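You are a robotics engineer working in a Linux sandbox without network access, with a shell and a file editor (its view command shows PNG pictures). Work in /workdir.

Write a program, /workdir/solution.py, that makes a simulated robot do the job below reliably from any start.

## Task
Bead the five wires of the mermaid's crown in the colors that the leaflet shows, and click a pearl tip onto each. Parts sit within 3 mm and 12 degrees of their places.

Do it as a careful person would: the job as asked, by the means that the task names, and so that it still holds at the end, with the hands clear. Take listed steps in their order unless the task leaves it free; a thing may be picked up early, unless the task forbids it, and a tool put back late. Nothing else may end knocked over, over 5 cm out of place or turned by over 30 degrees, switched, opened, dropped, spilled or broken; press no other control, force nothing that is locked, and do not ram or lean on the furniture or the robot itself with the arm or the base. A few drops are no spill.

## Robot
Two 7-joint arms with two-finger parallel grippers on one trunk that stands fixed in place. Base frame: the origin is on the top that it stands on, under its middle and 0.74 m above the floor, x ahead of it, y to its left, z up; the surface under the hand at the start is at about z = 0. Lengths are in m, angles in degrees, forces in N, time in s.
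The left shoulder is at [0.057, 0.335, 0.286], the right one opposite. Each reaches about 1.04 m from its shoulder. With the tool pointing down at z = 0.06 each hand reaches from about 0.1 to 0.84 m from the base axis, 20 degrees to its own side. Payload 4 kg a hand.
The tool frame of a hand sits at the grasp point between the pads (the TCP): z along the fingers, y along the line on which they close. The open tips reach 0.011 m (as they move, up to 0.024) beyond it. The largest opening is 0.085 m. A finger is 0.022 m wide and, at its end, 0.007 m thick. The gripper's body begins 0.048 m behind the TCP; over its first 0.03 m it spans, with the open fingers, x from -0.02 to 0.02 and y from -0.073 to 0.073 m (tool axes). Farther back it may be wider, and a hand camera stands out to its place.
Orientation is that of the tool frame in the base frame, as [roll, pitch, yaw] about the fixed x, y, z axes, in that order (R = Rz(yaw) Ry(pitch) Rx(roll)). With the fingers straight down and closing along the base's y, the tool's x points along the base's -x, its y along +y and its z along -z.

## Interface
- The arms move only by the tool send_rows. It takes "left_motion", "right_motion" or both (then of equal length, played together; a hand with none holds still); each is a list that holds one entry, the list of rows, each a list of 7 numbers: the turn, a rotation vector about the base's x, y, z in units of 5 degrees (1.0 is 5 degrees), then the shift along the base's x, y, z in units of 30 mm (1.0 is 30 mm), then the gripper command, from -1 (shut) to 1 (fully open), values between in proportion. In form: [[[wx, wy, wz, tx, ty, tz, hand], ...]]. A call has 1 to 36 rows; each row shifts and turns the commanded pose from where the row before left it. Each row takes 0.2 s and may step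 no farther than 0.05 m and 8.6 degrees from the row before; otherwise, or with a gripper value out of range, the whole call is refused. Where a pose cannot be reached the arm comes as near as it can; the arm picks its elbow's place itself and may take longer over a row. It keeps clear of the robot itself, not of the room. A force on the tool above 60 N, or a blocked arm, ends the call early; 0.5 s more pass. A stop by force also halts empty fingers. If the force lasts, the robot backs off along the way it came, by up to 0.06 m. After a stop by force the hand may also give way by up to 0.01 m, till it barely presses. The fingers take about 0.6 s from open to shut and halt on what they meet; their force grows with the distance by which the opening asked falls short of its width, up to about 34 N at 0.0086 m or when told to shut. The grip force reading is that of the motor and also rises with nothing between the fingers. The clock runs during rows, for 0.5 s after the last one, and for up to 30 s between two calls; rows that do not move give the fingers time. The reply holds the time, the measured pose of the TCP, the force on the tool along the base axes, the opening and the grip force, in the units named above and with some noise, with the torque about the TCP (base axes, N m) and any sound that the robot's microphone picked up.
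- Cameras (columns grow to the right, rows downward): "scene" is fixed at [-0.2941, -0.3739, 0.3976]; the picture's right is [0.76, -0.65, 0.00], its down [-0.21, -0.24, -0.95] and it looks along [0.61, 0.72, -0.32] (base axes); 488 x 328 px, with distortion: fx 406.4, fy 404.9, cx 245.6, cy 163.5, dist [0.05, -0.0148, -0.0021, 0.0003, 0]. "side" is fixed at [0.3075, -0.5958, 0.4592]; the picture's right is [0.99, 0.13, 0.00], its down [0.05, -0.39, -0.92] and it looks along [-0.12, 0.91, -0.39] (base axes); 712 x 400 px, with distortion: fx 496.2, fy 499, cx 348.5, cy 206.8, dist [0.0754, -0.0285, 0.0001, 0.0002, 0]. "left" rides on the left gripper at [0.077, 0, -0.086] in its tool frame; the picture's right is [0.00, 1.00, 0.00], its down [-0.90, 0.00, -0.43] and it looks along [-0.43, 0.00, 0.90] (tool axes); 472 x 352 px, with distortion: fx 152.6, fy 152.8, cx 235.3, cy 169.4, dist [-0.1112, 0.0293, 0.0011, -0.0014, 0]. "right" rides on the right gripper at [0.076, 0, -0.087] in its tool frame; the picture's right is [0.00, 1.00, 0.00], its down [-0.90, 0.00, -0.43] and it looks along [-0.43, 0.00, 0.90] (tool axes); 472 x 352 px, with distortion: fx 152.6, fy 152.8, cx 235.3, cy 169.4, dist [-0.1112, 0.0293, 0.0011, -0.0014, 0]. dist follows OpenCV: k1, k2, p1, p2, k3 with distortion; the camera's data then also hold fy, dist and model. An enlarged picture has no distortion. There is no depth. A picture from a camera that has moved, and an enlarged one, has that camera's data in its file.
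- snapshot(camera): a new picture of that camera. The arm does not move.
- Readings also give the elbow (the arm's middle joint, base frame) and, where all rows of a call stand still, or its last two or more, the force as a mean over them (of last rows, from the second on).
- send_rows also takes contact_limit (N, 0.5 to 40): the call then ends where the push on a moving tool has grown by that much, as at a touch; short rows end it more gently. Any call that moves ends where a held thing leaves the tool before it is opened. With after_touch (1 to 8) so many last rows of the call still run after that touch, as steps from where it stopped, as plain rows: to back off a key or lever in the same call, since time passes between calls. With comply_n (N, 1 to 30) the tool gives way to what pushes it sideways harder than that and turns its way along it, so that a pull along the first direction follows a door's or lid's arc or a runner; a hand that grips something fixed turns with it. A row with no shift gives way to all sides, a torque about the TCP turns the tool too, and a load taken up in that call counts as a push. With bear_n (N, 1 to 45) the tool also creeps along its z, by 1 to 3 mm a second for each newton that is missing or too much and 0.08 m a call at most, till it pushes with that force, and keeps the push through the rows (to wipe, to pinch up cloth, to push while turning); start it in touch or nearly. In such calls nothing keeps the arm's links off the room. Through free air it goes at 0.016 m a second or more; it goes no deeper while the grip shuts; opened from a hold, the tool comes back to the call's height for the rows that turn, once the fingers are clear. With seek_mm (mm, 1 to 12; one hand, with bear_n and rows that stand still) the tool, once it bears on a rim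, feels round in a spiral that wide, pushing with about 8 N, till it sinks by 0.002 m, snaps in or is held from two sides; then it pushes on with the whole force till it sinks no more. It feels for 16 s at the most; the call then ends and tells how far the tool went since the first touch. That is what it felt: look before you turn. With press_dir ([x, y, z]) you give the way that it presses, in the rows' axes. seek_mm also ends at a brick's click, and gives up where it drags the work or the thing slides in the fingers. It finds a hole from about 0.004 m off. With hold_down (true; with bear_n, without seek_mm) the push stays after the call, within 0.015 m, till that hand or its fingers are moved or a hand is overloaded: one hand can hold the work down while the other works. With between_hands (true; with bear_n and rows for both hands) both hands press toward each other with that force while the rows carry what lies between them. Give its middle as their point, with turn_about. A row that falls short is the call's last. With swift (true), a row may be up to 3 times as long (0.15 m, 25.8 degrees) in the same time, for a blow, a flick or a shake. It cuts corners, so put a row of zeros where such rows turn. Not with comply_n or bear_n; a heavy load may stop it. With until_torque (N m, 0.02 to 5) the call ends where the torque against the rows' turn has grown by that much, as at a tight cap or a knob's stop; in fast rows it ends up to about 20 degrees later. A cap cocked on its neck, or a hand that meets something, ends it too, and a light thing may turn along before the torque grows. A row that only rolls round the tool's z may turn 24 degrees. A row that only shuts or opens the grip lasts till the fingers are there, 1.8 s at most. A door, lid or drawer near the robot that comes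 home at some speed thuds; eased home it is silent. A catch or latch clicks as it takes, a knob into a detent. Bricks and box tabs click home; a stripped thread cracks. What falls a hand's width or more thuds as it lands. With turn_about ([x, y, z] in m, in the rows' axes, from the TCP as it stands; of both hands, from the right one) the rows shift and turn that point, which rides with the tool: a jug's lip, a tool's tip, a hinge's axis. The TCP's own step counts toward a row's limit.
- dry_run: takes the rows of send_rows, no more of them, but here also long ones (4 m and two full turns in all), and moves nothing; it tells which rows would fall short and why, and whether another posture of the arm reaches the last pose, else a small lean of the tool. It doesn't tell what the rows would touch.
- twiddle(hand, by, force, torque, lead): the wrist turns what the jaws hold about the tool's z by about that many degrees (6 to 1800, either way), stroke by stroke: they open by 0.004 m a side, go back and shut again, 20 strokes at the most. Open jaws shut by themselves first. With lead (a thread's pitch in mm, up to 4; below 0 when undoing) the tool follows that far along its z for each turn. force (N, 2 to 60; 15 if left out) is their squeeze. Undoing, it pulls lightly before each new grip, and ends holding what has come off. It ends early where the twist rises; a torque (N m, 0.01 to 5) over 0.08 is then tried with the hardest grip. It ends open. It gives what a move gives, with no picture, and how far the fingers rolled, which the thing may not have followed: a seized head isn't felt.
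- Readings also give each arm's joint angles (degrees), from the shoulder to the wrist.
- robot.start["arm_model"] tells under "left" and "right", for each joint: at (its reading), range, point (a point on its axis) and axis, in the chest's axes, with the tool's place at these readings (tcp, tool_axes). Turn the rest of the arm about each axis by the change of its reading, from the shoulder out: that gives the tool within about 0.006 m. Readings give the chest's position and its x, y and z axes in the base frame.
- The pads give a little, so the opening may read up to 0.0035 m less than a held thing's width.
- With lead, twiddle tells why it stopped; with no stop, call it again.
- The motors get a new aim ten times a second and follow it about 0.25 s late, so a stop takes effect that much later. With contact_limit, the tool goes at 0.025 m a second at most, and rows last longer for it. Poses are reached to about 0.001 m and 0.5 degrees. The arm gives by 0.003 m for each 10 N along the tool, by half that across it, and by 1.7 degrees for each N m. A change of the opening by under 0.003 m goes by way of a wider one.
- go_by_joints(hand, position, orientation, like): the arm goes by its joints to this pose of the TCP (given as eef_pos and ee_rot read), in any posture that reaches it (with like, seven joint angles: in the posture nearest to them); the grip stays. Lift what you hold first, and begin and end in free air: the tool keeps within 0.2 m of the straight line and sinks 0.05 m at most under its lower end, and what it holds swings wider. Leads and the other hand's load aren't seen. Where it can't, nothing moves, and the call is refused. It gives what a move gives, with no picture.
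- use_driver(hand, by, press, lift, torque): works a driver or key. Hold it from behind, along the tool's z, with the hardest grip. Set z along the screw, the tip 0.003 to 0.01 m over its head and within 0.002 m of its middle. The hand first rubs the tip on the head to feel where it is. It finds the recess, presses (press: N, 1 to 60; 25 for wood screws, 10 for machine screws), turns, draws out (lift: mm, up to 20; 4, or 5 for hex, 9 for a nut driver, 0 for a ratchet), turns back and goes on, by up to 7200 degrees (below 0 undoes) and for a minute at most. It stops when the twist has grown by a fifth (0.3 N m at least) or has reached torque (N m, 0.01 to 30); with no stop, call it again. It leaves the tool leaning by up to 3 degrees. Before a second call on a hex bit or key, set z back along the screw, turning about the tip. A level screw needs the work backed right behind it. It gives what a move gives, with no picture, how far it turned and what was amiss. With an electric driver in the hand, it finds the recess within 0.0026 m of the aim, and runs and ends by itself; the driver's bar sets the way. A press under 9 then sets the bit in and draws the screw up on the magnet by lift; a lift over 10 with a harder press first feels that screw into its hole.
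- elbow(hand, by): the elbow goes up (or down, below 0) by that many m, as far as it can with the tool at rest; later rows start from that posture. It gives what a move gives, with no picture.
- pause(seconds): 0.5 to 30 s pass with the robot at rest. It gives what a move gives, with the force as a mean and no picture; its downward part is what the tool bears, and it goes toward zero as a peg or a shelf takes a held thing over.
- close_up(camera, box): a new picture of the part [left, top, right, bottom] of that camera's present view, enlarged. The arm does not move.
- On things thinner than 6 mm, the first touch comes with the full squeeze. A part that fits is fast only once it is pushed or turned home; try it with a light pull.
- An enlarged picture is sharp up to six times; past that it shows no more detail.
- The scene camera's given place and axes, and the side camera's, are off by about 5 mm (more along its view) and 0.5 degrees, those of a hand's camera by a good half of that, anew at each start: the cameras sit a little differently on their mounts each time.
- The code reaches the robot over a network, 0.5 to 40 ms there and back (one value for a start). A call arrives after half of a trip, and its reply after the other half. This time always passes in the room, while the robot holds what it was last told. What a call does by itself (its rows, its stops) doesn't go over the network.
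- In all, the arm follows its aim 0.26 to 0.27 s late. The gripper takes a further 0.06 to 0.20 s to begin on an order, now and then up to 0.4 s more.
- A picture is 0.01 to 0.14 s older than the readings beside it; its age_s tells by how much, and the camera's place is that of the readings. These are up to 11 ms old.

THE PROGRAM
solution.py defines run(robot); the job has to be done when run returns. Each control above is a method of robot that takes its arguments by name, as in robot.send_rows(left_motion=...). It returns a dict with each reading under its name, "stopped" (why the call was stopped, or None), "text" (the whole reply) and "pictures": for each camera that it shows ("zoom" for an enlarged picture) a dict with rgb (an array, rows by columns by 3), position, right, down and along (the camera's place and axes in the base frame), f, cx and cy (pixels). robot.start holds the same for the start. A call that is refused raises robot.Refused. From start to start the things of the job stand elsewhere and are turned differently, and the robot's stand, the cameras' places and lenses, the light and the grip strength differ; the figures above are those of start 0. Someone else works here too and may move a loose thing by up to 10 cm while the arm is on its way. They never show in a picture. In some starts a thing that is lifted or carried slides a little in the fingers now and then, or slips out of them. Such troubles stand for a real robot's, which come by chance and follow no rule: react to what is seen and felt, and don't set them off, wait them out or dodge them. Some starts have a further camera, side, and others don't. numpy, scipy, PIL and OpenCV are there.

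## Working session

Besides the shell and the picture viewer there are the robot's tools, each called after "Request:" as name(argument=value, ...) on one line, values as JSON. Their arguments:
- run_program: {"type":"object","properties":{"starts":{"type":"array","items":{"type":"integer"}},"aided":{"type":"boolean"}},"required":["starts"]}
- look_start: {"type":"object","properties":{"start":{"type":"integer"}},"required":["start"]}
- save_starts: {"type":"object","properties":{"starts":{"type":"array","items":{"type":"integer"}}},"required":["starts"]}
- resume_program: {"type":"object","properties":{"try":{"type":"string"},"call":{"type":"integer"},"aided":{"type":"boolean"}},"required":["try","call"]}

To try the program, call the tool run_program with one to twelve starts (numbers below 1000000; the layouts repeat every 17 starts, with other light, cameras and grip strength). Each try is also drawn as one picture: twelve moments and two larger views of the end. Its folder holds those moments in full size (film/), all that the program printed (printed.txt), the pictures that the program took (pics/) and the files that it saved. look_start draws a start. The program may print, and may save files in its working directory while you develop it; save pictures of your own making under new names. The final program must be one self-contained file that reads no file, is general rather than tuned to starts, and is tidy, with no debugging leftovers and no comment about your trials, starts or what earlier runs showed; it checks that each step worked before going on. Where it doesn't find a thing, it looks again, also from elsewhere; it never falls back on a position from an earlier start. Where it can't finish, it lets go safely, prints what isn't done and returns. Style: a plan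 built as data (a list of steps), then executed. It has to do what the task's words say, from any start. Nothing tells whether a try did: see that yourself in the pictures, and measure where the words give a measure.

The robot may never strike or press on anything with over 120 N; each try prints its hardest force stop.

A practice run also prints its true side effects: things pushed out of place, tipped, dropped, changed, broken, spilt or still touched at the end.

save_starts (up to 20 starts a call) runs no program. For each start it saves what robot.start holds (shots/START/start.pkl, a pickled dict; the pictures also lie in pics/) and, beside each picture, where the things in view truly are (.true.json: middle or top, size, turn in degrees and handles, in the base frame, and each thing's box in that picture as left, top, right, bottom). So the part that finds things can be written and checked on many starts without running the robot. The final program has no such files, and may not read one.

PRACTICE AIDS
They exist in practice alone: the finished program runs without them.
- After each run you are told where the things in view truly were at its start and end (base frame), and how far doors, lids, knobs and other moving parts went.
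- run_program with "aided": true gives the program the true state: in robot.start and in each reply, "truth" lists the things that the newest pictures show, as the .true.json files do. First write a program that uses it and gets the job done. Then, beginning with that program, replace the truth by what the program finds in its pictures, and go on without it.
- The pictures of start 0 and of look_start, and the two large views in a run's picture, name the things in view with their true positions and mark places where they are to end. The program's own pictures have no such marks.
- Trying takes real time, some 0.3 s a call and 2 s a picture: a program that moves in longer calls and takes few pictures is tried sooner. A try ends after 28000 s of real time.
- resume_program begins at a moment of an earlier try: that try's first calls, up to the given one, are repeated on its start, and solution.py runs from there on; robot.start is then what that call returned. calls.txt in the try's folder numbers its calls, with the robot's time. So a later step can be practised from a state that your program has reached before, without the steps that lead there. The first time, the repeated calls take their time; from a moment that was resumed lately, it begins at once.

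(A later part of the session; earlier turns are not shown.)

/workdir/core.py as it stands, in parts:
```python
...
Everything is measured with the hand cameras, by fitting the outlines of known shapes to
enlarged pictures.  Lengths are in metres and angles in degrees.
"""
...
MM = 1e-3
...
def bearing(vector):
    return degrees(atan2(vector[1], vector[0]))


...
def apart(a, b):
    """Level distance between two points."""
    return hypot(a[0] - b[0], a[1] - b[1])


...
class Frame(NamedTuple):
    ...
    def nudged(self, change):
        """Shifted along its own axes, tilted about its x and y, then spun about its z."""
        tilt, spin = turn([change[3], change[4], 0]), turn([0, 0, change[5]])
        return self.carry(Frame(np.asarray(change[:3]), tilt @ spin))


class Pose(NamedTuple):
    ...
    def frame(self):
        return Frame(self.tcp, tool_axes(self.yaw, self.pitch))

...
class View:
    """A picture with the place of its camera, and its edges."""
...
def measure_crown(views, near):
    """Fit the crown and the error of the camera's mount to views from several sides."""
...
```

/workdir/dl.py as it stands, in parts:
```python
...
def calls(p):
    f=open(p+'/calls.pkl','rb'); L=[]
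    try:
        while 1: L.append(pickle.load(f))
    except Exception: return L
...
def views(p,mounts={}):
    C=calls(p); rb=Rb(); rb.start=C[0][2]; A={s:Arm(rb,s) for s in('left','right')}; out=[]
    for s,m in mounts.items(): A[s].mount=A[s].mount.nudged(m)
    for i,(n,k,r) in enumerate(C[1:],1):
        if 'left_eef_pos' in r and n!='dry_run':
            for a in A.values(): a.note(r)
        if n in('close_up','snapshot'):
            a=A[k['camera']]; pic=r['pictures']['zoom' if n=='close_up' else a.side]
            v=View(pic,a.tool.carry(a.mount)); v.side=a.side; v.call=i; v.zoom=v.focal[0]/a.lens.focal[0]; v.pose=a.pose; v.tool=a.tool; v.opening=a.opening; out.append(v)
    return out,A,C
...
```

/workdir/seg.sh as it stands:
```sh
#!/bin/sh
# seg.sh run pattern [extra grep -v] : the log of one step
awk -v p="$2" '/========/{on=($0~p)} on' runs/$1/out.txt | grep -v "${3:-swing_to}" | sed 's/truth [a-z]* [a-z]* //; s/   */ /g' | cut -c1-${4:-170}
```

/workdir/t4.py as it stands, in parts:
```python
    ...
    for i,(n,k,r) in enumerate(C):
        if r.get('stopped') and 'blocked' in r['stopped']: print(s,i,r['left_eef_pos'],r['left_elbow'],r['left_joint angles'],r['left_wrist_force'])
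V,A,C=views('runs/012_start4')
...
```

```bash
cd /workdir && python - <<'E'
from dl import *
C=calls('runs/018_start58')
for i in range(240,245):
    n,k,r=C[i]
    print(i,n,len(k.get('right_motion',[[]])[0]),r.get('right_eef_pos'),r.get('right_ee_rot'),r.get('right_opening'),r.get('right_joint angles'),r.get('time_s'),r.get('right_wrist_force'))
E
grep -h -B4 "left the tool\|has slipped" runs/018_start{34,45,47}/out.txt | grep -v "travel [lr]\|swing_to" | sed 's/truth [a-z]* [a-z]* //; s/   */ /g' | cut -c1-150; echo; grep "measure_crown\|NO ROUTE\|DRY" runs/018_start35/out.txt | cut -c1-170 | head
```

```text
240 send_rows 6 [0.3073, 0.0459, 0.0581] [179.9, 30.0, 82.1] 0.0156 [53.9, 57.5, -18.4, 72.4, 22.6, 82.9, 4.9] 377.0 [0.5, -0.9, 0.5]
241 close_up 0 None None None None None None
242 send_rows 8 [0.307, 0.0465, 0.1514] [-179.7, 30.1, 82.4] 0.0156 [53.6, 50.4, -19.4, 68.3, 20.6, 93.8, 7.7] 379.7 [0.4, 0.0, -0.1]
243 go_by_joints 0 [0.1834, 0.1861, 0.0632] [-167.6, -1.6, 76.7] 0.0156 [61.3, 46.3, -13.3, 88.0, -4.0, 46.3, 9.1] 382.8 [0.1, -0.6, 0.0]
244 go_by_joints 0 [0.2054, 0.2509, 0.0631] [-164.9, -26.6, 52.4] 0.0001 [68.2, 42.4, -7.4, 106.5, -23.1, 1.7, 6.6] 385.7 [0.1, -0.3, 0.9]
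[221 326s] take_first the teal bead: cost 1.18 (0.515 0.497 0.028 y30 p-16) w26 wire=False
[222 329s] feel_towards lim 4 touch False off [-0. -0.2 0.5] F[0.6, 0.0, 0.1] 
[223 330s] set_width 0.0 -> 16.1
[224] STOP stopped in row 6 (left hand): the held thing left the tool; the commanded pose is now the measured one
[224 332s] !! close_on Mishap('the teal bead has slipped from the fingertips')
--
[128 189s] take_first the yellow bead: cost 0.60 (0.070 0.077 0.027 y60 p-8) w28 wire=False
[129 192s] feel_towards lim 4 touch False off [-0.1 0. -0. ] F[0.1, -0.7, 1.1] 
[130 194s] set_width 0.0 -> 17.5
[132 195s] measure_held yellow bead at [ 2.8 0. 21.6] ax [-0.16 0.01 -0.99] s0.57 change [-0.2 0. -0.5] err [0.5 0.3 1. ]
[134] STOP stopped in row 10 (right hand): the held thing left the tool; the commanded pose is now the measured one
[134 198s] !! travel Mishap('the yellow bead has slipped from the fingertips')
--
[284 457s] take_first the yellow bead: cost 0.65 (0.316 -0.350 0.027 y285 p8) w28 wire=False
[285 460s] feel_towards lim 4 touch False off [ 0.1 -0.1 0.1] F[0.8, 1.0, 0.3] 
[286 462s] set_width 0.0 -> 17.6
[288 464s] measure_held yellow bead at [-3.2 0.1 22.3] ax [ 0.38 -0.01 -0.92] s0.55 change [-0.1 0.1 -0.1] err [-0.5 0.1 1.2]
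[290] STOP stopped in row 9 (left hand): the held thing left the tool; the commanded pose is now the measured one
[290 467s] !! travel Mishap('the yellow bead has slipped from the fingertips')
--
[512 786s] take_first the pearl tip: cost 0.50 (0.332 0.082 0.031 y60 p0) w24 wire=False
[513 790s] feel_towards lim 4 touch False off [ 0.1 -0.2 -0. ] F[0.1, -0.4, 0.4] 
[514 791s] set_width 0.0 -> 13.5
[516 793s] measure_held pearl tip at [ 0.3 -0. 16.9] ax [ 0.02 0.03 -1. ] s0.64 change [-0. -0. -0.] err [-0.6 -0.2 -0.6]
[518] STOP stopped in row 13 (right hand): the held thing left the tool; the commanded pose is now the measured one
[518 796s] !! travel Mishap('the pearl tip has slipped from the fingertips')

[27 45s]    measure_crown [326.2 215.4  40.5] az 171.0 s0.87 mount [-1.93 -0.15 -7.22 -0.06 -0.17 -0.34]
[66 97s]    measure_crown [326.5 214.4  39.4] az 168.9 s0.43 mount [ 0.17 -1.01 -3.53  0.08  0.06  0.24]
[102 144s]    measure_crown [326.2 215.6  39.7] az 171.2 s0.85 mount [ 0.92 -1.53 -6.3  -0.04 -0.02  0.04]
[261 389s]    travel NO ROUTE (0.359 0.487 0.052 y81 p60) from l (0.381 0.497 0.086 y0 p-30) elbow 25 q[-13, 44, 9, 94, 4, 70, 19]
[261 389s]    travel NO ROUTE (0.351 0.436 0.052 y81 p60) from l (0.381 0.497 0.086 y0 p-30) elbow 25 q[-13, 44, 9, 94, 4, 70, 19]
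[261 389s]    travel NO ROUTE (0.360 0.492 0.053 y81 p55) from l (0.381 0.497 0.086 y0 p-30) elbow 25 q[-13, 44, 9, 94, 4, 70, 19]
[271 429s]    travel NO ROUTE (0.260 0.219 0.136 y195 p-31) from r (0.359 0.487 0.052 y80 p60) elbow 33 q[71, 69, 12, 67, -135, 25, 134]
[272 433s]    travel NO ROUTE (0.279 0.208 0.136 y285 p-31) from r (0.359 0.487 0.150 y80 p60) elbow 5 q[66, 59, 3, 69, -118, 16, 124]
[272 433s]    travel NO ROUTE (0.291 0.223 0.136 y0 p-31) from r (0.359 0.487 0.150 y80 p60) elbow 5 q[66, 59, 3, 69, -118, 16, 124]
[272 433s]    travel NO ROUTE (0.291 0.219 0.136 y345 p-31) from r (0.359 0.487 0.150 y80 p60) elbow 5 q[66, 59, 3, 69, -118, 16, 124]
```

```bash
cd /workdir && ./seg.sh 018_start43 'purple bead wire 0$' 'swing_to\|set_width\|travel [lr]' 150 | head -24; grep -h -B7 "did not close" runs/018_start{44,47}/out.txt | grep -v "travel [lr]\|swing_to" | sed 's/truth [a-z]* [a-z]* //; s/   */ /g' | cut -c1-150
```

```text
[78 112s] mount ======== purple bead wire 0
[84 122s] measure_part 2 views purple bead at [138.1 -72.7 5.7] ax [0. 0. 1.] s0.71 tilt 0 moved [ 0.1 -0.4 -2.3] err [ 0.1 0.3 -1.3]
[86 124s] take_first the purple bead: cost 0.77 (0.138 -0.073 0.026 y90 p-8) w25 wire=False
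[87 128s] feel_towards lim 4 touch False off [-0.3 0.1 0.5] F[0.6, -0.4, 0.6] 
[90 131s] measure_held purple bead at [ 2. 0.3 20.3] ax [-0.11 -0.01 -0.99] s0.55 change [-0.5 0.3 -1.5] err [-0.1 -0.4 0.2]
[92 137s] take_first put down the purple bead: cost 0.48 (0.322 0.266 0.067 y75 p-6) w22 wire=True
[93 137s] measure_held purple bead at [ 2.1 0.3 20.4] ax [-0.16 -0.02 -0.99] s0.67 change [0.1 0. 0.1] err [ 0.9 -0.2 -0.1]
[94 137s] track_crown ok [326.4 215.2] az 170.9 shown 0.38 rel 0.87 moved [ 0.2 -0.1] -0.0
[96 142s] take_first put down the purple bead: cost 0.32 (0.323 0.267 0.068 y30 p-9) w21 wire=True
[97 142s] measure_held purple bead at [ 2.1 0.3 20. ] ax [-0.13 -0.03 -0.99] s0.59 change [ 0. 0. -0.4] err [-0.1 -0.7 0.8]
[98 142s] track_crown ok [326.2 214.9] az 170.8 shown 0.43 rel 0.81 moved [-0.3 -0.3] -0.0
[100 145s] take_first put down the purple bead: cost 0.11 (0.322 0.267 0.067 y45 p-8) w22 wire=True
[101 145s] measure_held purple bead at [ 2.1 0.4 20.4] ax [-0.16 -0.04 -0.99] s0.67 change [0. 0. 0.4] err [ 0.2 -0.4 0.3]
[102 145s] track_crown ok [326.2 215.1] az 170.8 shown 0.45 rel 0.88 moved [-0. 0.2] -0.0
[104 148s] take_first put down the purple bead: cost 0.23 (0.323 0.267 0.068 y30 p-9) w22 wire=True
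[105 148s] measure_held purple bead at [ 2.1 0.3 20.1] ax [-0.13 -0.02 -0.99] s0.57 change [-0. -0. -0.4] err [ 0.1 -0.8 0.9]
[106 148s] track_crown ok [326.5 214.8] az 170.9 shown 0.40 rel 0.81 moved [ 0.3 -0.3] 0.0
[108 151s] take_first put down the purple bead: cost 0.11 (0.322 0.266 0.067 y45 p-7) w22 wire=True
[109 151s] measure_held purple bead at [ 2.1 0.3 20.5] ax [-0.16 -0.04 -0.99] s0.62 change [0. 0. 0.4] err [0.3 0. 0.5]
[110 151s] track_crown ok [326.2 215.2] az 170.9 shown 0.44 rel 0.86 moved [-0.3 0.4] 0.0
[112 154s] take_first put down the purple bead: cost 0.24 (0.323 0.267 0.068 y30 p-9) w22 wire=True
[112 154s] !! bring Mishap('the purple bead does not keep still in the fingers')
[112 154s] recover 
[113 155s] put_aside 
[196 302s] measure_part 2 views purple bead at [198.1 393.9 6.7] ax [0. 0. 1.] s0.77 tilt 0 moved [-1.5 0.3 -1.3] err [ 0.1 -0.1 -0.3]
[198 308s] take_first the purple bead: cost 0.88 (0.198 0.394 0.027 y90 p8) w25 wire=False
[199 311s] feel_towards lim 4 touch False off [ 1. -3.4 1.3] F[0.5, -0.3, 0.5] 
[200 313s] set_width 0.0 -> 0.0
[201 314s] set_width 25.0 -> 24.8
[202 316s] !! close_on Mishap('the fingers did not close on the purple bead')
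--
[227 365s] measure_part 2 views yellow bead at [ 173.7 -296.5 4.5] ax [0. 0. 1.] s0.84 tilt 0 moved [-0.6 -0.1 -3.5] err [-0.3 -0.5 -0.5]
[229 368s] take_first the yellow bead: cost 1.23 (0.174 -0.297 0.028 y330 p-16) w28 wire=False
[230 372s] feel_towards lim 4 touch False off [-0.1 0.1 -0.3] F[0.0, 0.7, 0.1] 
[231 373s] set_width 0.0 -> 0.0
[232 374s] set_width 28.0 -> 27.9
[233 376s] !! close_on Mishap('the fingers did not close on the yellow bead')
```

```bash
cd /workdir && python - <<'E'
from dl import *
for run,a,b,nm,p in (('018_start44',195,208,'purple bead',(.198,.394)),('018_start47',226,240,'yellow bead',(.174,-.296))):
    C=calls('runs/'+run); o=[]
    for i in range(a,b):
        n,k,r=C[i]; T=r.get('truth') or []; T=T if isinstance(T,list) else T['things']
        T=sorted((t['centre'] for t in T if t['name']==nm),key=lambda c:apart(c,p)); o.append(f"{i}{n[:2]}{T[0][:2] if T else ''}")
    print(*o)
C=calls('runs/018_start44')
for i in (198,199,200): print(C[i][2]['left_eef_pos'],C[i][2]['left_joint angles'],C[i][2]['text'][-150:].replace('\n',' ') if i==199 else '')
V,A,C=views('runs/018_start35'); V=[v for v in V if v.side=='right' and v.call<=66]; print(len(V))
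import core
for dz in (0,-4,4):
    W=[View(C[v.call][2]['pictures']['zoom'],v.camera.nudged([0,0,dz*MM,0,0,0])) for v in V]; f=measure_crown(W,[.3262,.2154]); print(dz,f.score,f.mount_change*[1e3,1e3,1e3,1,1,1],bearing(f.frame.axes[:,0]))
E
grep -h measure_crown runs/01[348]*/out.txt | sed 's/.* s0/0/; s/mount \[//; s/\]//' | awk '{printf "%s/%.0f ",$1,$4}'
```

```text
195se[0.198, 0.394] 196cl[0.198, 0.394] 197dr[0.198, 0.394] 198se[0.198, 0.394] 199se[0.21, 0.461] 200se[0.21, 0.461] 201se[0.21, 0.461] 202se[0.21, 0.461] 203se[0.21, 0.461] 204dr[0.21, 0.461] 205se[0.21, 0.461] 206go[0.21, 0.461] 207dr[0.21, 0.461]
226se[0.174, -0.296] 227cl[0.174, -0.296] 228dr[0.174, -0.296] 229se[0.092, -0.26] 230se[0.092, -0.26] 231se[0.092, -0.26] 232se[0.092, -0.26] 233se[0.092, -0.26] 234se[0.092, -0.26] 235dr[0.092, -0.26] 236se[0.092, -0.26] 237cl[0.092, -0.26] 238dr[0.092, -0.26] 239se[0.092, -0.26]
[0.4099, 0.2551, 0.6587] [8.7, -16.0, -1.4, 69.7, -1.6, 80.9, 1.4] 
[0.4099, 0.2551, 0.6586] [8.7, -16.0, -1.4, 69.7, -1.6, 80.9, 1.4] low a turn about the tool's z of: [200.0, -80.0] chest position: [0.0, 0.0001, 0.2858] chest axes: [[1.0, 0.0, 0.0], [0.0, 1.0, 0.0], [0.0, 0.0, 1.0]]
[0.4099, 0.2551, 0.6586] [8.7, -16.0, -1.4, 69.7, -1.6, 80.9, 1.4] 
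5
0 0.4578880251487545 [ 0.8906 -1.3402 -4.9267 -0.0034 -0.0448  0.1997] 169.4019896746049
-4 0.8510531290386537 [ 0.6787 -1.506  -2.7984 -0.0706  0.0557 -0.0754] 171.3263232288294
4 0.37326533739373385 [-0.5335 -1.3769 -3.7848 -0.205   0.0672 -0.2286] 169.87487982295968
0.79/-1 0.81/1 0.85/-4 0.86/-0 0.82/-6 0.81/-0 0.85/-1 0.78/-4 0.75/-1 0.83/-2 0.82/-4 0.84/-3 0.79/-2 0.80/2 0.83/0 0.84/6 0.80/2 0.84/-0 0.84/-4 0.85/-7 0.85/1 0.84/-0 0.85/2 0.79/2 0.82/-1 0.83/-1 0.84/-1 0.82/-6 0.84/3 0.82/3 0.83/-1 0.82/4 0.78/-4 0.82/0 0.83/-6 0.86/3 0.87/-7 0.43/-4 0.85/-6 0.84/2 0.83/1 0.84/4 0.78/1 0.84/-1 0.84/-3 0.84/-0 0.86/6 0.85/-1 0.82/0 0.83/-5 0.85/1 0.86/4 0.86/0 0.83/4 0.82/-6 
```

```bash
cd /workdir && wc -l src/*.py && cat src/h_job.py
```

```text
  122 src/a_head.py
  161 src/b_vision.py
   97 src/c_crown.py
  294 src/d_things.py
  282 src/e_arm.py
  207 src/f_room.py
  231 src/g_plan.py
  417 src/h_job.py
   60 src/i_run.py
 1871 total


# ---------------------------------------------------------------- doing the job

LOOKOUTS = [Pose(0.3, y, 0.4, 0, 0) for y in (0.08, 0.28, -0.12)]
CROWN_VIEWS = [(0, 0, 0.15), (-80, 15, 0.13), (-80, -10, 0.09), (0, -20, 0.09), (0, 30, 0.09),
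               (80, 0, 0.09), (80, 20, 0.15)]
TILES = lattice([0.19, -0.19], [0.17, -0.02, -0.21], [0.0])[:, [1, 0, 2]]
PROBES = np.array([0, 0, -1.3, 1.3]) * MM


class Job:
    """The steps of the job.  One arm works at a time while the other waits high up."""

    def __init__(self, robot):
        self.arms = self.left, self.right = Arm(robot, "left"), Arm(robot, "right")
        self.room = Room(self.arms)
        self.planner = Planner(self.room)
        self.pattern, self.doubts = [], []
        self.last_place, self.clicked = None, False

    @property
    def holder(self):
        return next((arm for arm in self.arms if arm.held), None)

    # ---- getting about

    def travel(self, arm, goal, onward=None):
        """Go to a pose by a clear route, with the other arm parked.

        False if there is none, or if the arm could not go on from there to an onward pose.
        """
        def possible(legs):
            return arm.can_follow(legs + [[onward]] if onward else legs)

        if self.planner.busy not in (None, arm):
            self.park(self.planner.busy)
        self.planner.busy = arm
        obstacles = self.room.obstacles(other_than=arm)
        for legs in obstacles.hops(arm, arm.pose, goal)[:2]:
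            if obstacles.joints_after(arm, arm.joints, legs, 0.07) is not None and possible(legs):
                arm.follow(legs)
                return True
        up, down = obstacles.leap(arm, goal) or (None, None)
        if down is None:
            return False
        if up:
            arm.follow(up)
        try:
            arm.swing_to(down[0][0])
        except arm.robot.Refused:
            return False
        if not possible(down):
            return False
        arm.follow(down)
        return True

    def take_first(self, moves, purpose):
        """Go to the hover of the first move that can be made, and return that move."""
        failed = []
        for move in islice(moves, 100):
            if all(move.hover.remoteness(other.hover) > 0.015 for other in failed if other.arm is move.arm):
                if not move.arm.held:
                    move.arm.width = move.width
                if self.travel(move.arm, move.hover, move.pose):
                    return move
                failed.append(move)
        raise Mishap(f"there is no clear way to {purpose}")

    def park(self, arm):
        self.planner.busy = arm
        for swing in (-12, -25) if arm is self.left else (0, 12):
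            if self.travel(arm, Pose(*(arm.shoulder + 0.36 * heading(swing))[:2], 0.66, swing, 45)):
                self.planner.busy = None
                return
        raise Mishap(f"the {arm.side} arm finds no way back")

    def raise_arms(self):
        """Both hands go up and towards the middle before they turn, as walls may be near."""
        for arm, swing in ((self.right, 0), (self.left, -12)):
            arm.follow([[arm.pose, arm.pose._replace(z=max(arm.pose.z, 0.4))]])
            twist = np.clip(arm.polar(arm.pose)[2], -150, 150)
            arm.swing_to(Pose(*(arm.shoulder + 0.34 * heading(swing))[:2], 0.4, swing + twist, 0))
        self.park(self.right)

    def withdraw(self):
        """Put down whatever is still held and take the hands well away."""
        if self.holder:
            self.put_aside(self.holder)
        if self.planner.busy:
            self.park(self.planner.busy)

    # ---- finding things

    def calibrate(self, arm, near):
        """Measure the crown from several sides, which also sets the arm's camera right."""
        middle = np.array([near[0], near[1], 0.05])
        between_pads = np.array([0, 0, 17 * MM])
        sight, views = unit(between_pads - arm.mount.origin), []
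        for twist, pitch, far in CROWN_VIEWS:
            pose = Pose.placing(between_pads + far * sight, middle, bearing(middle - arm.shoulder) + twist, pitch)
            if arm.strain(pose) < np.inf and self.travel(arm, pose):
                views.append(arm.look(middle, (0.13 + far) / 0.06))
        found = measure_crown(views, middle) if len(views) > 2 else None
        if found and found.score > 0.6:
            self.room.crown = found.frame
            arm.mount, arm.calibrated = arm.mount.nudged(found.mount_change), True
        return arm.calibrated

    def find_crown(self):
        views = []
        for lookout in LOOKOUTS:
            if self.travel(self.left, lookout):
                views.append(self.left.look_wide())
                near = spot_crown(views)
                if near is not None:
                    self.room.wall = find_wall(views[-1], near) or self.room.wall
                    self.room.leaflet = find_leaflet(views[-1], near).frame
                    if self.calibrate(self.left, near):
                        return
        raise Mishap("the crown is not to be seen")

    def view_leaflet(self, aside):
        """Find the leaflet and the wall; returns a view of the leaflet, or None."""
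        crown = self.room.crown.origin
        if not self.travel(self.left, Pose(crown[0] + 0.05, crown[1] - 0.03 + aside, 0.38, 0, 25)):
            return None
        wide = self.left.look_wide()
        self.room.wall = find_wall(wide, crown) or self.room.wall
        found = find_leaflet(wide, crown)
        close = self.left.look(found.frame.outer([0, PANEL[1], 0]), 2.0)
        found = refine_leaflet([wide, close], found.frame)
        if found.score < 0.4:
            return None
        self.room.leaflet = found.frame
        return close

    def read_leaflet(self):
        for aside in (0.0, -0.05, 0.05):
            view = self.view_leaflet(aside)
            if view:
                leaflet = self.room.leaflet
                views = [self.left.look(panel_points(leaflet, panel, 0.01).mean((0, 1)), 4.0) if aside else view
                         for panel in BEAD_PANELS]
                self.pattern = read_pattern([new_beads(view, leaflet, panel)
                                             for view, panel in zip(views, BEAD_PANELS)])
                if self.pattern:
                    return
        raise Mishap("the leaflet cannot be read")

    def survey(self, point, floors=(0.0, STAND_HEIGHT, CUSHION_HEIGHT)):
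        """Look down on the table round a point and note what lies there."""
        arm = self.take_first(self.planner.overlooks(point), "look over the table").arm
        for aside in (-0.1, 0.1):
            self.room.take_in(arm.look(np.array([point[0], point[1] + aside, 0]), 4.5), arm.white, floors)

    def survey_table(self):
        for tile in TILES:
            if tile[1] < 0 and not (self.right.calibrated or self.calibrate(self.right, self.room.crown.origin)):
                raise Mishap("the right hand's camera does not see the crown")
            self.survey(self.room.crown.origin + tile, floors=[0.0])

    def seek(self, kind):
        """The likeliest part of a kind; the table is searched again if none is known."""
        def doubts(part):
            return sum(apart(part.middle, place) < 0.012 for place in self.doubts)

        def trust(part):
            arm = self.planner.busy
            return part.score - 0.2 * doubts(part) - (0.4 * apart(part.middle, arm.shoulder) if arm else 0)

        shifts = [(0, 0, 0), (0.08, 0.09, 0), (-0.07, -0.09, 0)]
        places = (self.room.crown.origin + shift + tile for shift in shifts for tile in TILES)
        while not (known := [part for part in self.room.parts if part.kind is kind and doubts(part) < 4]):
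            place = next(places, None)
            if place is None:
                raise Trouble(f"no {kind.name} is to be found")
            with suppress(Mishap):
                self.survey(place)
        return max(known, key=trust)

    def look_closely(self, arm, point, earlier, obstacles, zoom=6.0):
        """A view of a point from another side than the earlier ones."""
        self.take_first(self.planner.vantages(arm, point, earlier, obstacles), "look closely")
        return arm.look(point, zoom)

    def inspect(self, arm, part):
        """Measure a loose part from two sides, or three if that leaves doubt."""
        obstacles, views = self.room.obstacles(but=part), []
        for _ in range(2):
            views.append(self.look_closely(arm, part.middle, views, obstacles))
        found = measure_part(views, part)
        if 0.3 < found.score < 0.52:
            with suppress(Mishap):
                views.append(self.look_closely(arm, found.middle, views, obstacles))
                found = measure_part(views, found)
        kinds = [kind_by_colour(view, found.middle, arm.white) for view in views]
        if found.score < 0.42 or part.kind not in kinds:
            raise Mishap(f"the {part.kind.name} is not where it was")
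        part.frame = found.frame

    def check_hold(self, arm):
        found = measure_held(arm.look(arm.tool.outer(arm.held.middle)), arm.tool, arm.held)
        if found.score < 0.3:
            raise Mishap(f"the {found.kind.name} does not show between the fingertips")
        arm.held = found

    def check_crown(self, arm, wire):
        """See how the crown stands now; False if the arm had to go elsewhere for that."""
        end, views = self.room.on_wire(wire, WIRE_LENGTHS[wire]), []
        while len(views) < 4:
            views.append(self.look_closely(arm, end, views, self.room.obstacles(bare_wire=wire), 3.0)
                         if views else arm.look(end, 3.0))
            views[-1].cover(arm.own_bulk())
            if found := track_crown(views[-1], self.room.crown, self.room.stacks):
                self.room.crown = found
                return len(views) == 1
        raise Mishap("the crown does not show clearly")

    def sits_on(self, wire, kind):
        """Whether a part is seen on a wire, right on top of those that were there before."""
        def place():
            return self.room.on_wire(wire, self.room.stack_height(wire) + kind.height / 2)

        arm, views = self.planner.busy, []
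        shifts = lattice(*[span(1.5 * MM, 0.5 * MM)] * 3)
        while len(views) < 3:
            if views or arm.pose.z > place()[2] + 0.12 or apart(arm.pose, place()) > 0.03:
                views.append(self.look_closely(arm, place(), views, self.room.obstacles(bare_wire=wire)))
                self.check_crown(arm, wire)
            else:
                views.append(arm.look(place()))
            found = settle_part(views[-1:], Part(kind, Frame(place(), np.eye(3))), shifts,
                                [0.5 * MM] * 3 + [3, 3, 10])
            if found.score > 0.42 and kind_by_colour(views[-1], found.middle, arm.white) is kind:
                return True
        return False

    # ---- handling parts

    @staticmethod
    def close_on(grasp, part):
        """Go down to a part, shut the fingers on it and come back to the hover."""
        arm, name = grasp.arm, part.kind.name
        if arm.feel_towards(grasp.pose, 4):
            arm.move(arm.pose.raised(MM))
        try:
            if arm.pose.z - grasp.pose.z > MAT_HEIGHT + 2 * MM:
                raise Mishap(f"the fingers did not get down to the {name}")
            middle = arm.tool.inner(part.middle) * [1, 0, 1]
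            arm.set_width(0)
            if not 8 * MM < arm.opening < thickness(grasp.held) + 3 * MM:
                arm.set_width(max(grasp.width, arm.opening + 4 * MM))
                raise Mishap(f"the fingers did not close on the {name}")
            arm.held, arm.grip = Part(part.kind, Frame(middle, grasp.held.frame.axes)), arm.opening
        finally:
            arm.move(grasp.hover)

    def fetch(self, kind, wire, slack):
        """Pick up a part of a kind; False if the grip is only good for moving it.

        A part that holds the fingers apart by more than the slack sits askew between them.
        """
        part = self.seek(kind)
        self.last_place = part.middle
        self.doubts.append(part.middle)
        likely = next(self.planner.grasps(part, wire), None)
        handy = min(self.arms, key=lambda arm: abs(apart(arm.shoulder, part.middle) - 0.4))
        self.inspect(likely.arm if likely else handy, part)
        grasp = self.take_first(self.planner.grasps(part, wire), f"the {kind.name}")
        self.planner.failed_grasps.append(grasp.pose)
        self.close_on(grasp, part)
        self.room.parts.remove(part)
        self.doubts.pop()
        self.planner.failed_grasps.pop()
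        return not grasp.rough and -3 * MM < grasp.arm.grip - thickness(grasp.held) < slack

    def bring(self, arm, wire):
        """Carry the held part over its wire, or over a free spot if it needs a better grip."""
        spots, shows_well = self.planner.resting_places(wire, arm.pose), True
        for _ in range(6):
            self.check_hold(arm)
            to_go = arm.tool.outer(arm.held.middle) - self.room.on_wire(wire, WIRE_LENGTHS[wire])
            if shows_well and np.linalg.norm(to_go) < HEADROOM + 0.03:
                shows_well = self.check_crown(arm, wire)
            outlets = self.planner.outlets(arm, arm.held, wire, arm.pose, self.room.obstacles(), spots)
            move = next(outlets, None)
            if move and arm.pose.remoteness(move.hover) < 0.016:
                return move
            self.take_first(chain([move] if move else [], outlets), f"put down the {arm.held.kind.name}")
        raise Mishap(f"the {arm.held.kind.name} does not keep still in the fingers")

    def let_go(self, move):
        """Open the fingers and go back up; returns the part as it was left."""
        arm = move.arm
        part, arm.held, arm.grip = arm.held.carried_by(arm.tool), None, None
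        self.last_place = part.middle
        arm.set_width(move.width)
        arm.move(arm.pose._replace(z=max(move.hover.z - 8 * MM, arm.pose.z + 0.03)))
        return part

    def set_down(self, move):
        arm = move.arm
        arm.move(move.hover)
        if not arm.feel_towards(move.pose.raised(8 * MM), 3, 4 * MM):
            arm.feel_towards(move.pose.raised(-2 * MM), 3, 1.2 * MM)
        if arm.stopped:
            arm.move(arm.pose.raised(MM))
        part = self.let_go(move)
        self.room.parts.append(replace(part, score=2.0) if part.tilt > 30
                               else Part(part.kind, Frame(part.middle, np.eye(3)), 2.0))

    def put_aside(self, arm):
        """Empty the hand just over a free spot, also if the part is wedged higher up in it."""
        spots = self.planner.resting_places(len(WIRE_FEET) // 2, arm.pose)
        moves = self.planner.set_downs(arm, arm.held, arm.pose, self.room.obstacles(), spots)
        self.set_down(self.take_first(moves, "a free spot"))

    @staticmethod
    def slide_on(arm, home, entry):
        """Lower a bead along its wire; False if it meets the wire's end at the entry instead."""
        arm.feel_towards(home, 6)
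        return arm.pose.z < entry - 7 * MM

    def click_on(self, arm, home, entry):
        """Feel a pearl tip onto its wire and press it home; False if it does not go on.

        Without a click, a tip that withstands a light pull is left on the wire.
        """
        arm.feel_towards(home, 5, 1.25 * MM)
        if arm.pose.z > entry - 2 * MM:
            return False
        for force in (14, 24):
            if not arm.heard_click:
                arm.feel_towards(home.raised(-12 * MM), force, 1.5 * MM)
        self.clicked = arm.heard_click
        return self.clicked or (abs(arm.pose.z - home.z) < 2 * MM
                                and arm.feel_towards(arm.pose.raised(4 * MM), 2.5, MM))

    def press_home(self, wire):
        """Press with a fingertip on a pearl tip that was let go without a click."""
        move = self.take_first(self.planner.pressings(wire), "press on the pearl tip")
        move.arm.feel_towards(move.pose.raised(-5 * MM), 16, 1.5 * MM)
        self.clicked = move.arm.heard_click
        move.arm.move(move.hover)

    def put_on(self, move, probe):
        """Put the held part on its wire, aiming off by the probe; False if it does not go on."""
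        arm, entry = move.arm, move.hover.z - HEADROOM
        home = move.pose.shifted(probe * heading(move.pose.yaw))
        go_on = self.click_on if arm.held.kind is PEARL_TIP else self.slide_on
        arm.move(home._replace(z=entry + 6 * MM))
        try:
            if not go_on(arm, home, entry):
                arm.move(arm.pose._replace(z=move.hover.z))
                return False
        except Mishap as mishap:
            print(f"On the wire, {mishap}.")
        self.let_go(move)
        return True

    def thread(self, arm, wire):
        """Put the held part on its wire; False if it needs a better grip."""
        for probe in PROBES:
            move = self.bring(arm, wire)
            if not move.onto_wire:
                self.set_down(move)
                break
            if self.put_on(move, probe):
                return True
        return False

    def deliver(self, wire, kind):
        """Get a part to its wire, by way of the table if it needs another grip or the other hand."""
        for slack in np.linspace(0.6 * MM, 2 * MM, 5):
            if self.holder:
                self.put_aside(self.holder)
            if self.fetch(kind, wire, slack) and self.thread(self.holder, wire):
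                return
        raise Mishap(f"the {kind.name} is not to be had in a good grip")

    def is_mounted(self, wire, kind):
        """Whether the part last let go has clicked home on the wire, or is seen in its place there."""
        if self.last_place is None or apart(self.last_place, self.room.on_wire(wire, 0)) > 0.02:
            return False
        if kind is PEARL_TIP and not self.clicked:
            self.press_home(wire)
        return self.clicked or self.sits_on(wire, kind)

    def mount(self, wire, kind):
        """Put a part on a wire, unless an earlier attempt has left it there after all."""
        if not self.is_mounted(wire, kind):
            self.deliver(wire, kind)
            if not self.is_mounted(wire, kind):
                raise Mishap(f"the {kind.name} is not on wire {wire + 1}")
        self.room.stacks[wire].append(kind)
        self.last_place, self.clicked = None, False

    def back_off(self, arm):
        """Draw the hand back a little, upwards or along its fingers, whichever leaves more room."""
        obstacles = self.room.obstacles()
        poses = [arm.pose.shifted(0.025 * way) for way in (UP, -arm.tool.axes[:, 2])]
        arm.move(max(poses, key=lambda pose: min(obstacles.clearance(arm, pose, arm.opening), 5 * MM)))

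    def recover(self):
        """After a mishap: get the fingers clear and empty, and see anew what lies where."""
        arm, place = self.planner.busy, self.last_place
        if arm and arm.held:
            place = self.last_place = arm.tool.outer(arm.held.middle)
        if arm and arm.pose.z < 0.12:
            self.back_off(arm)
        if self.holder:
            self.put_aside(self.holder)
            self.survey(self.last_place)
            self.last_place = place
        if place is not None:
            self.survey(place)
```

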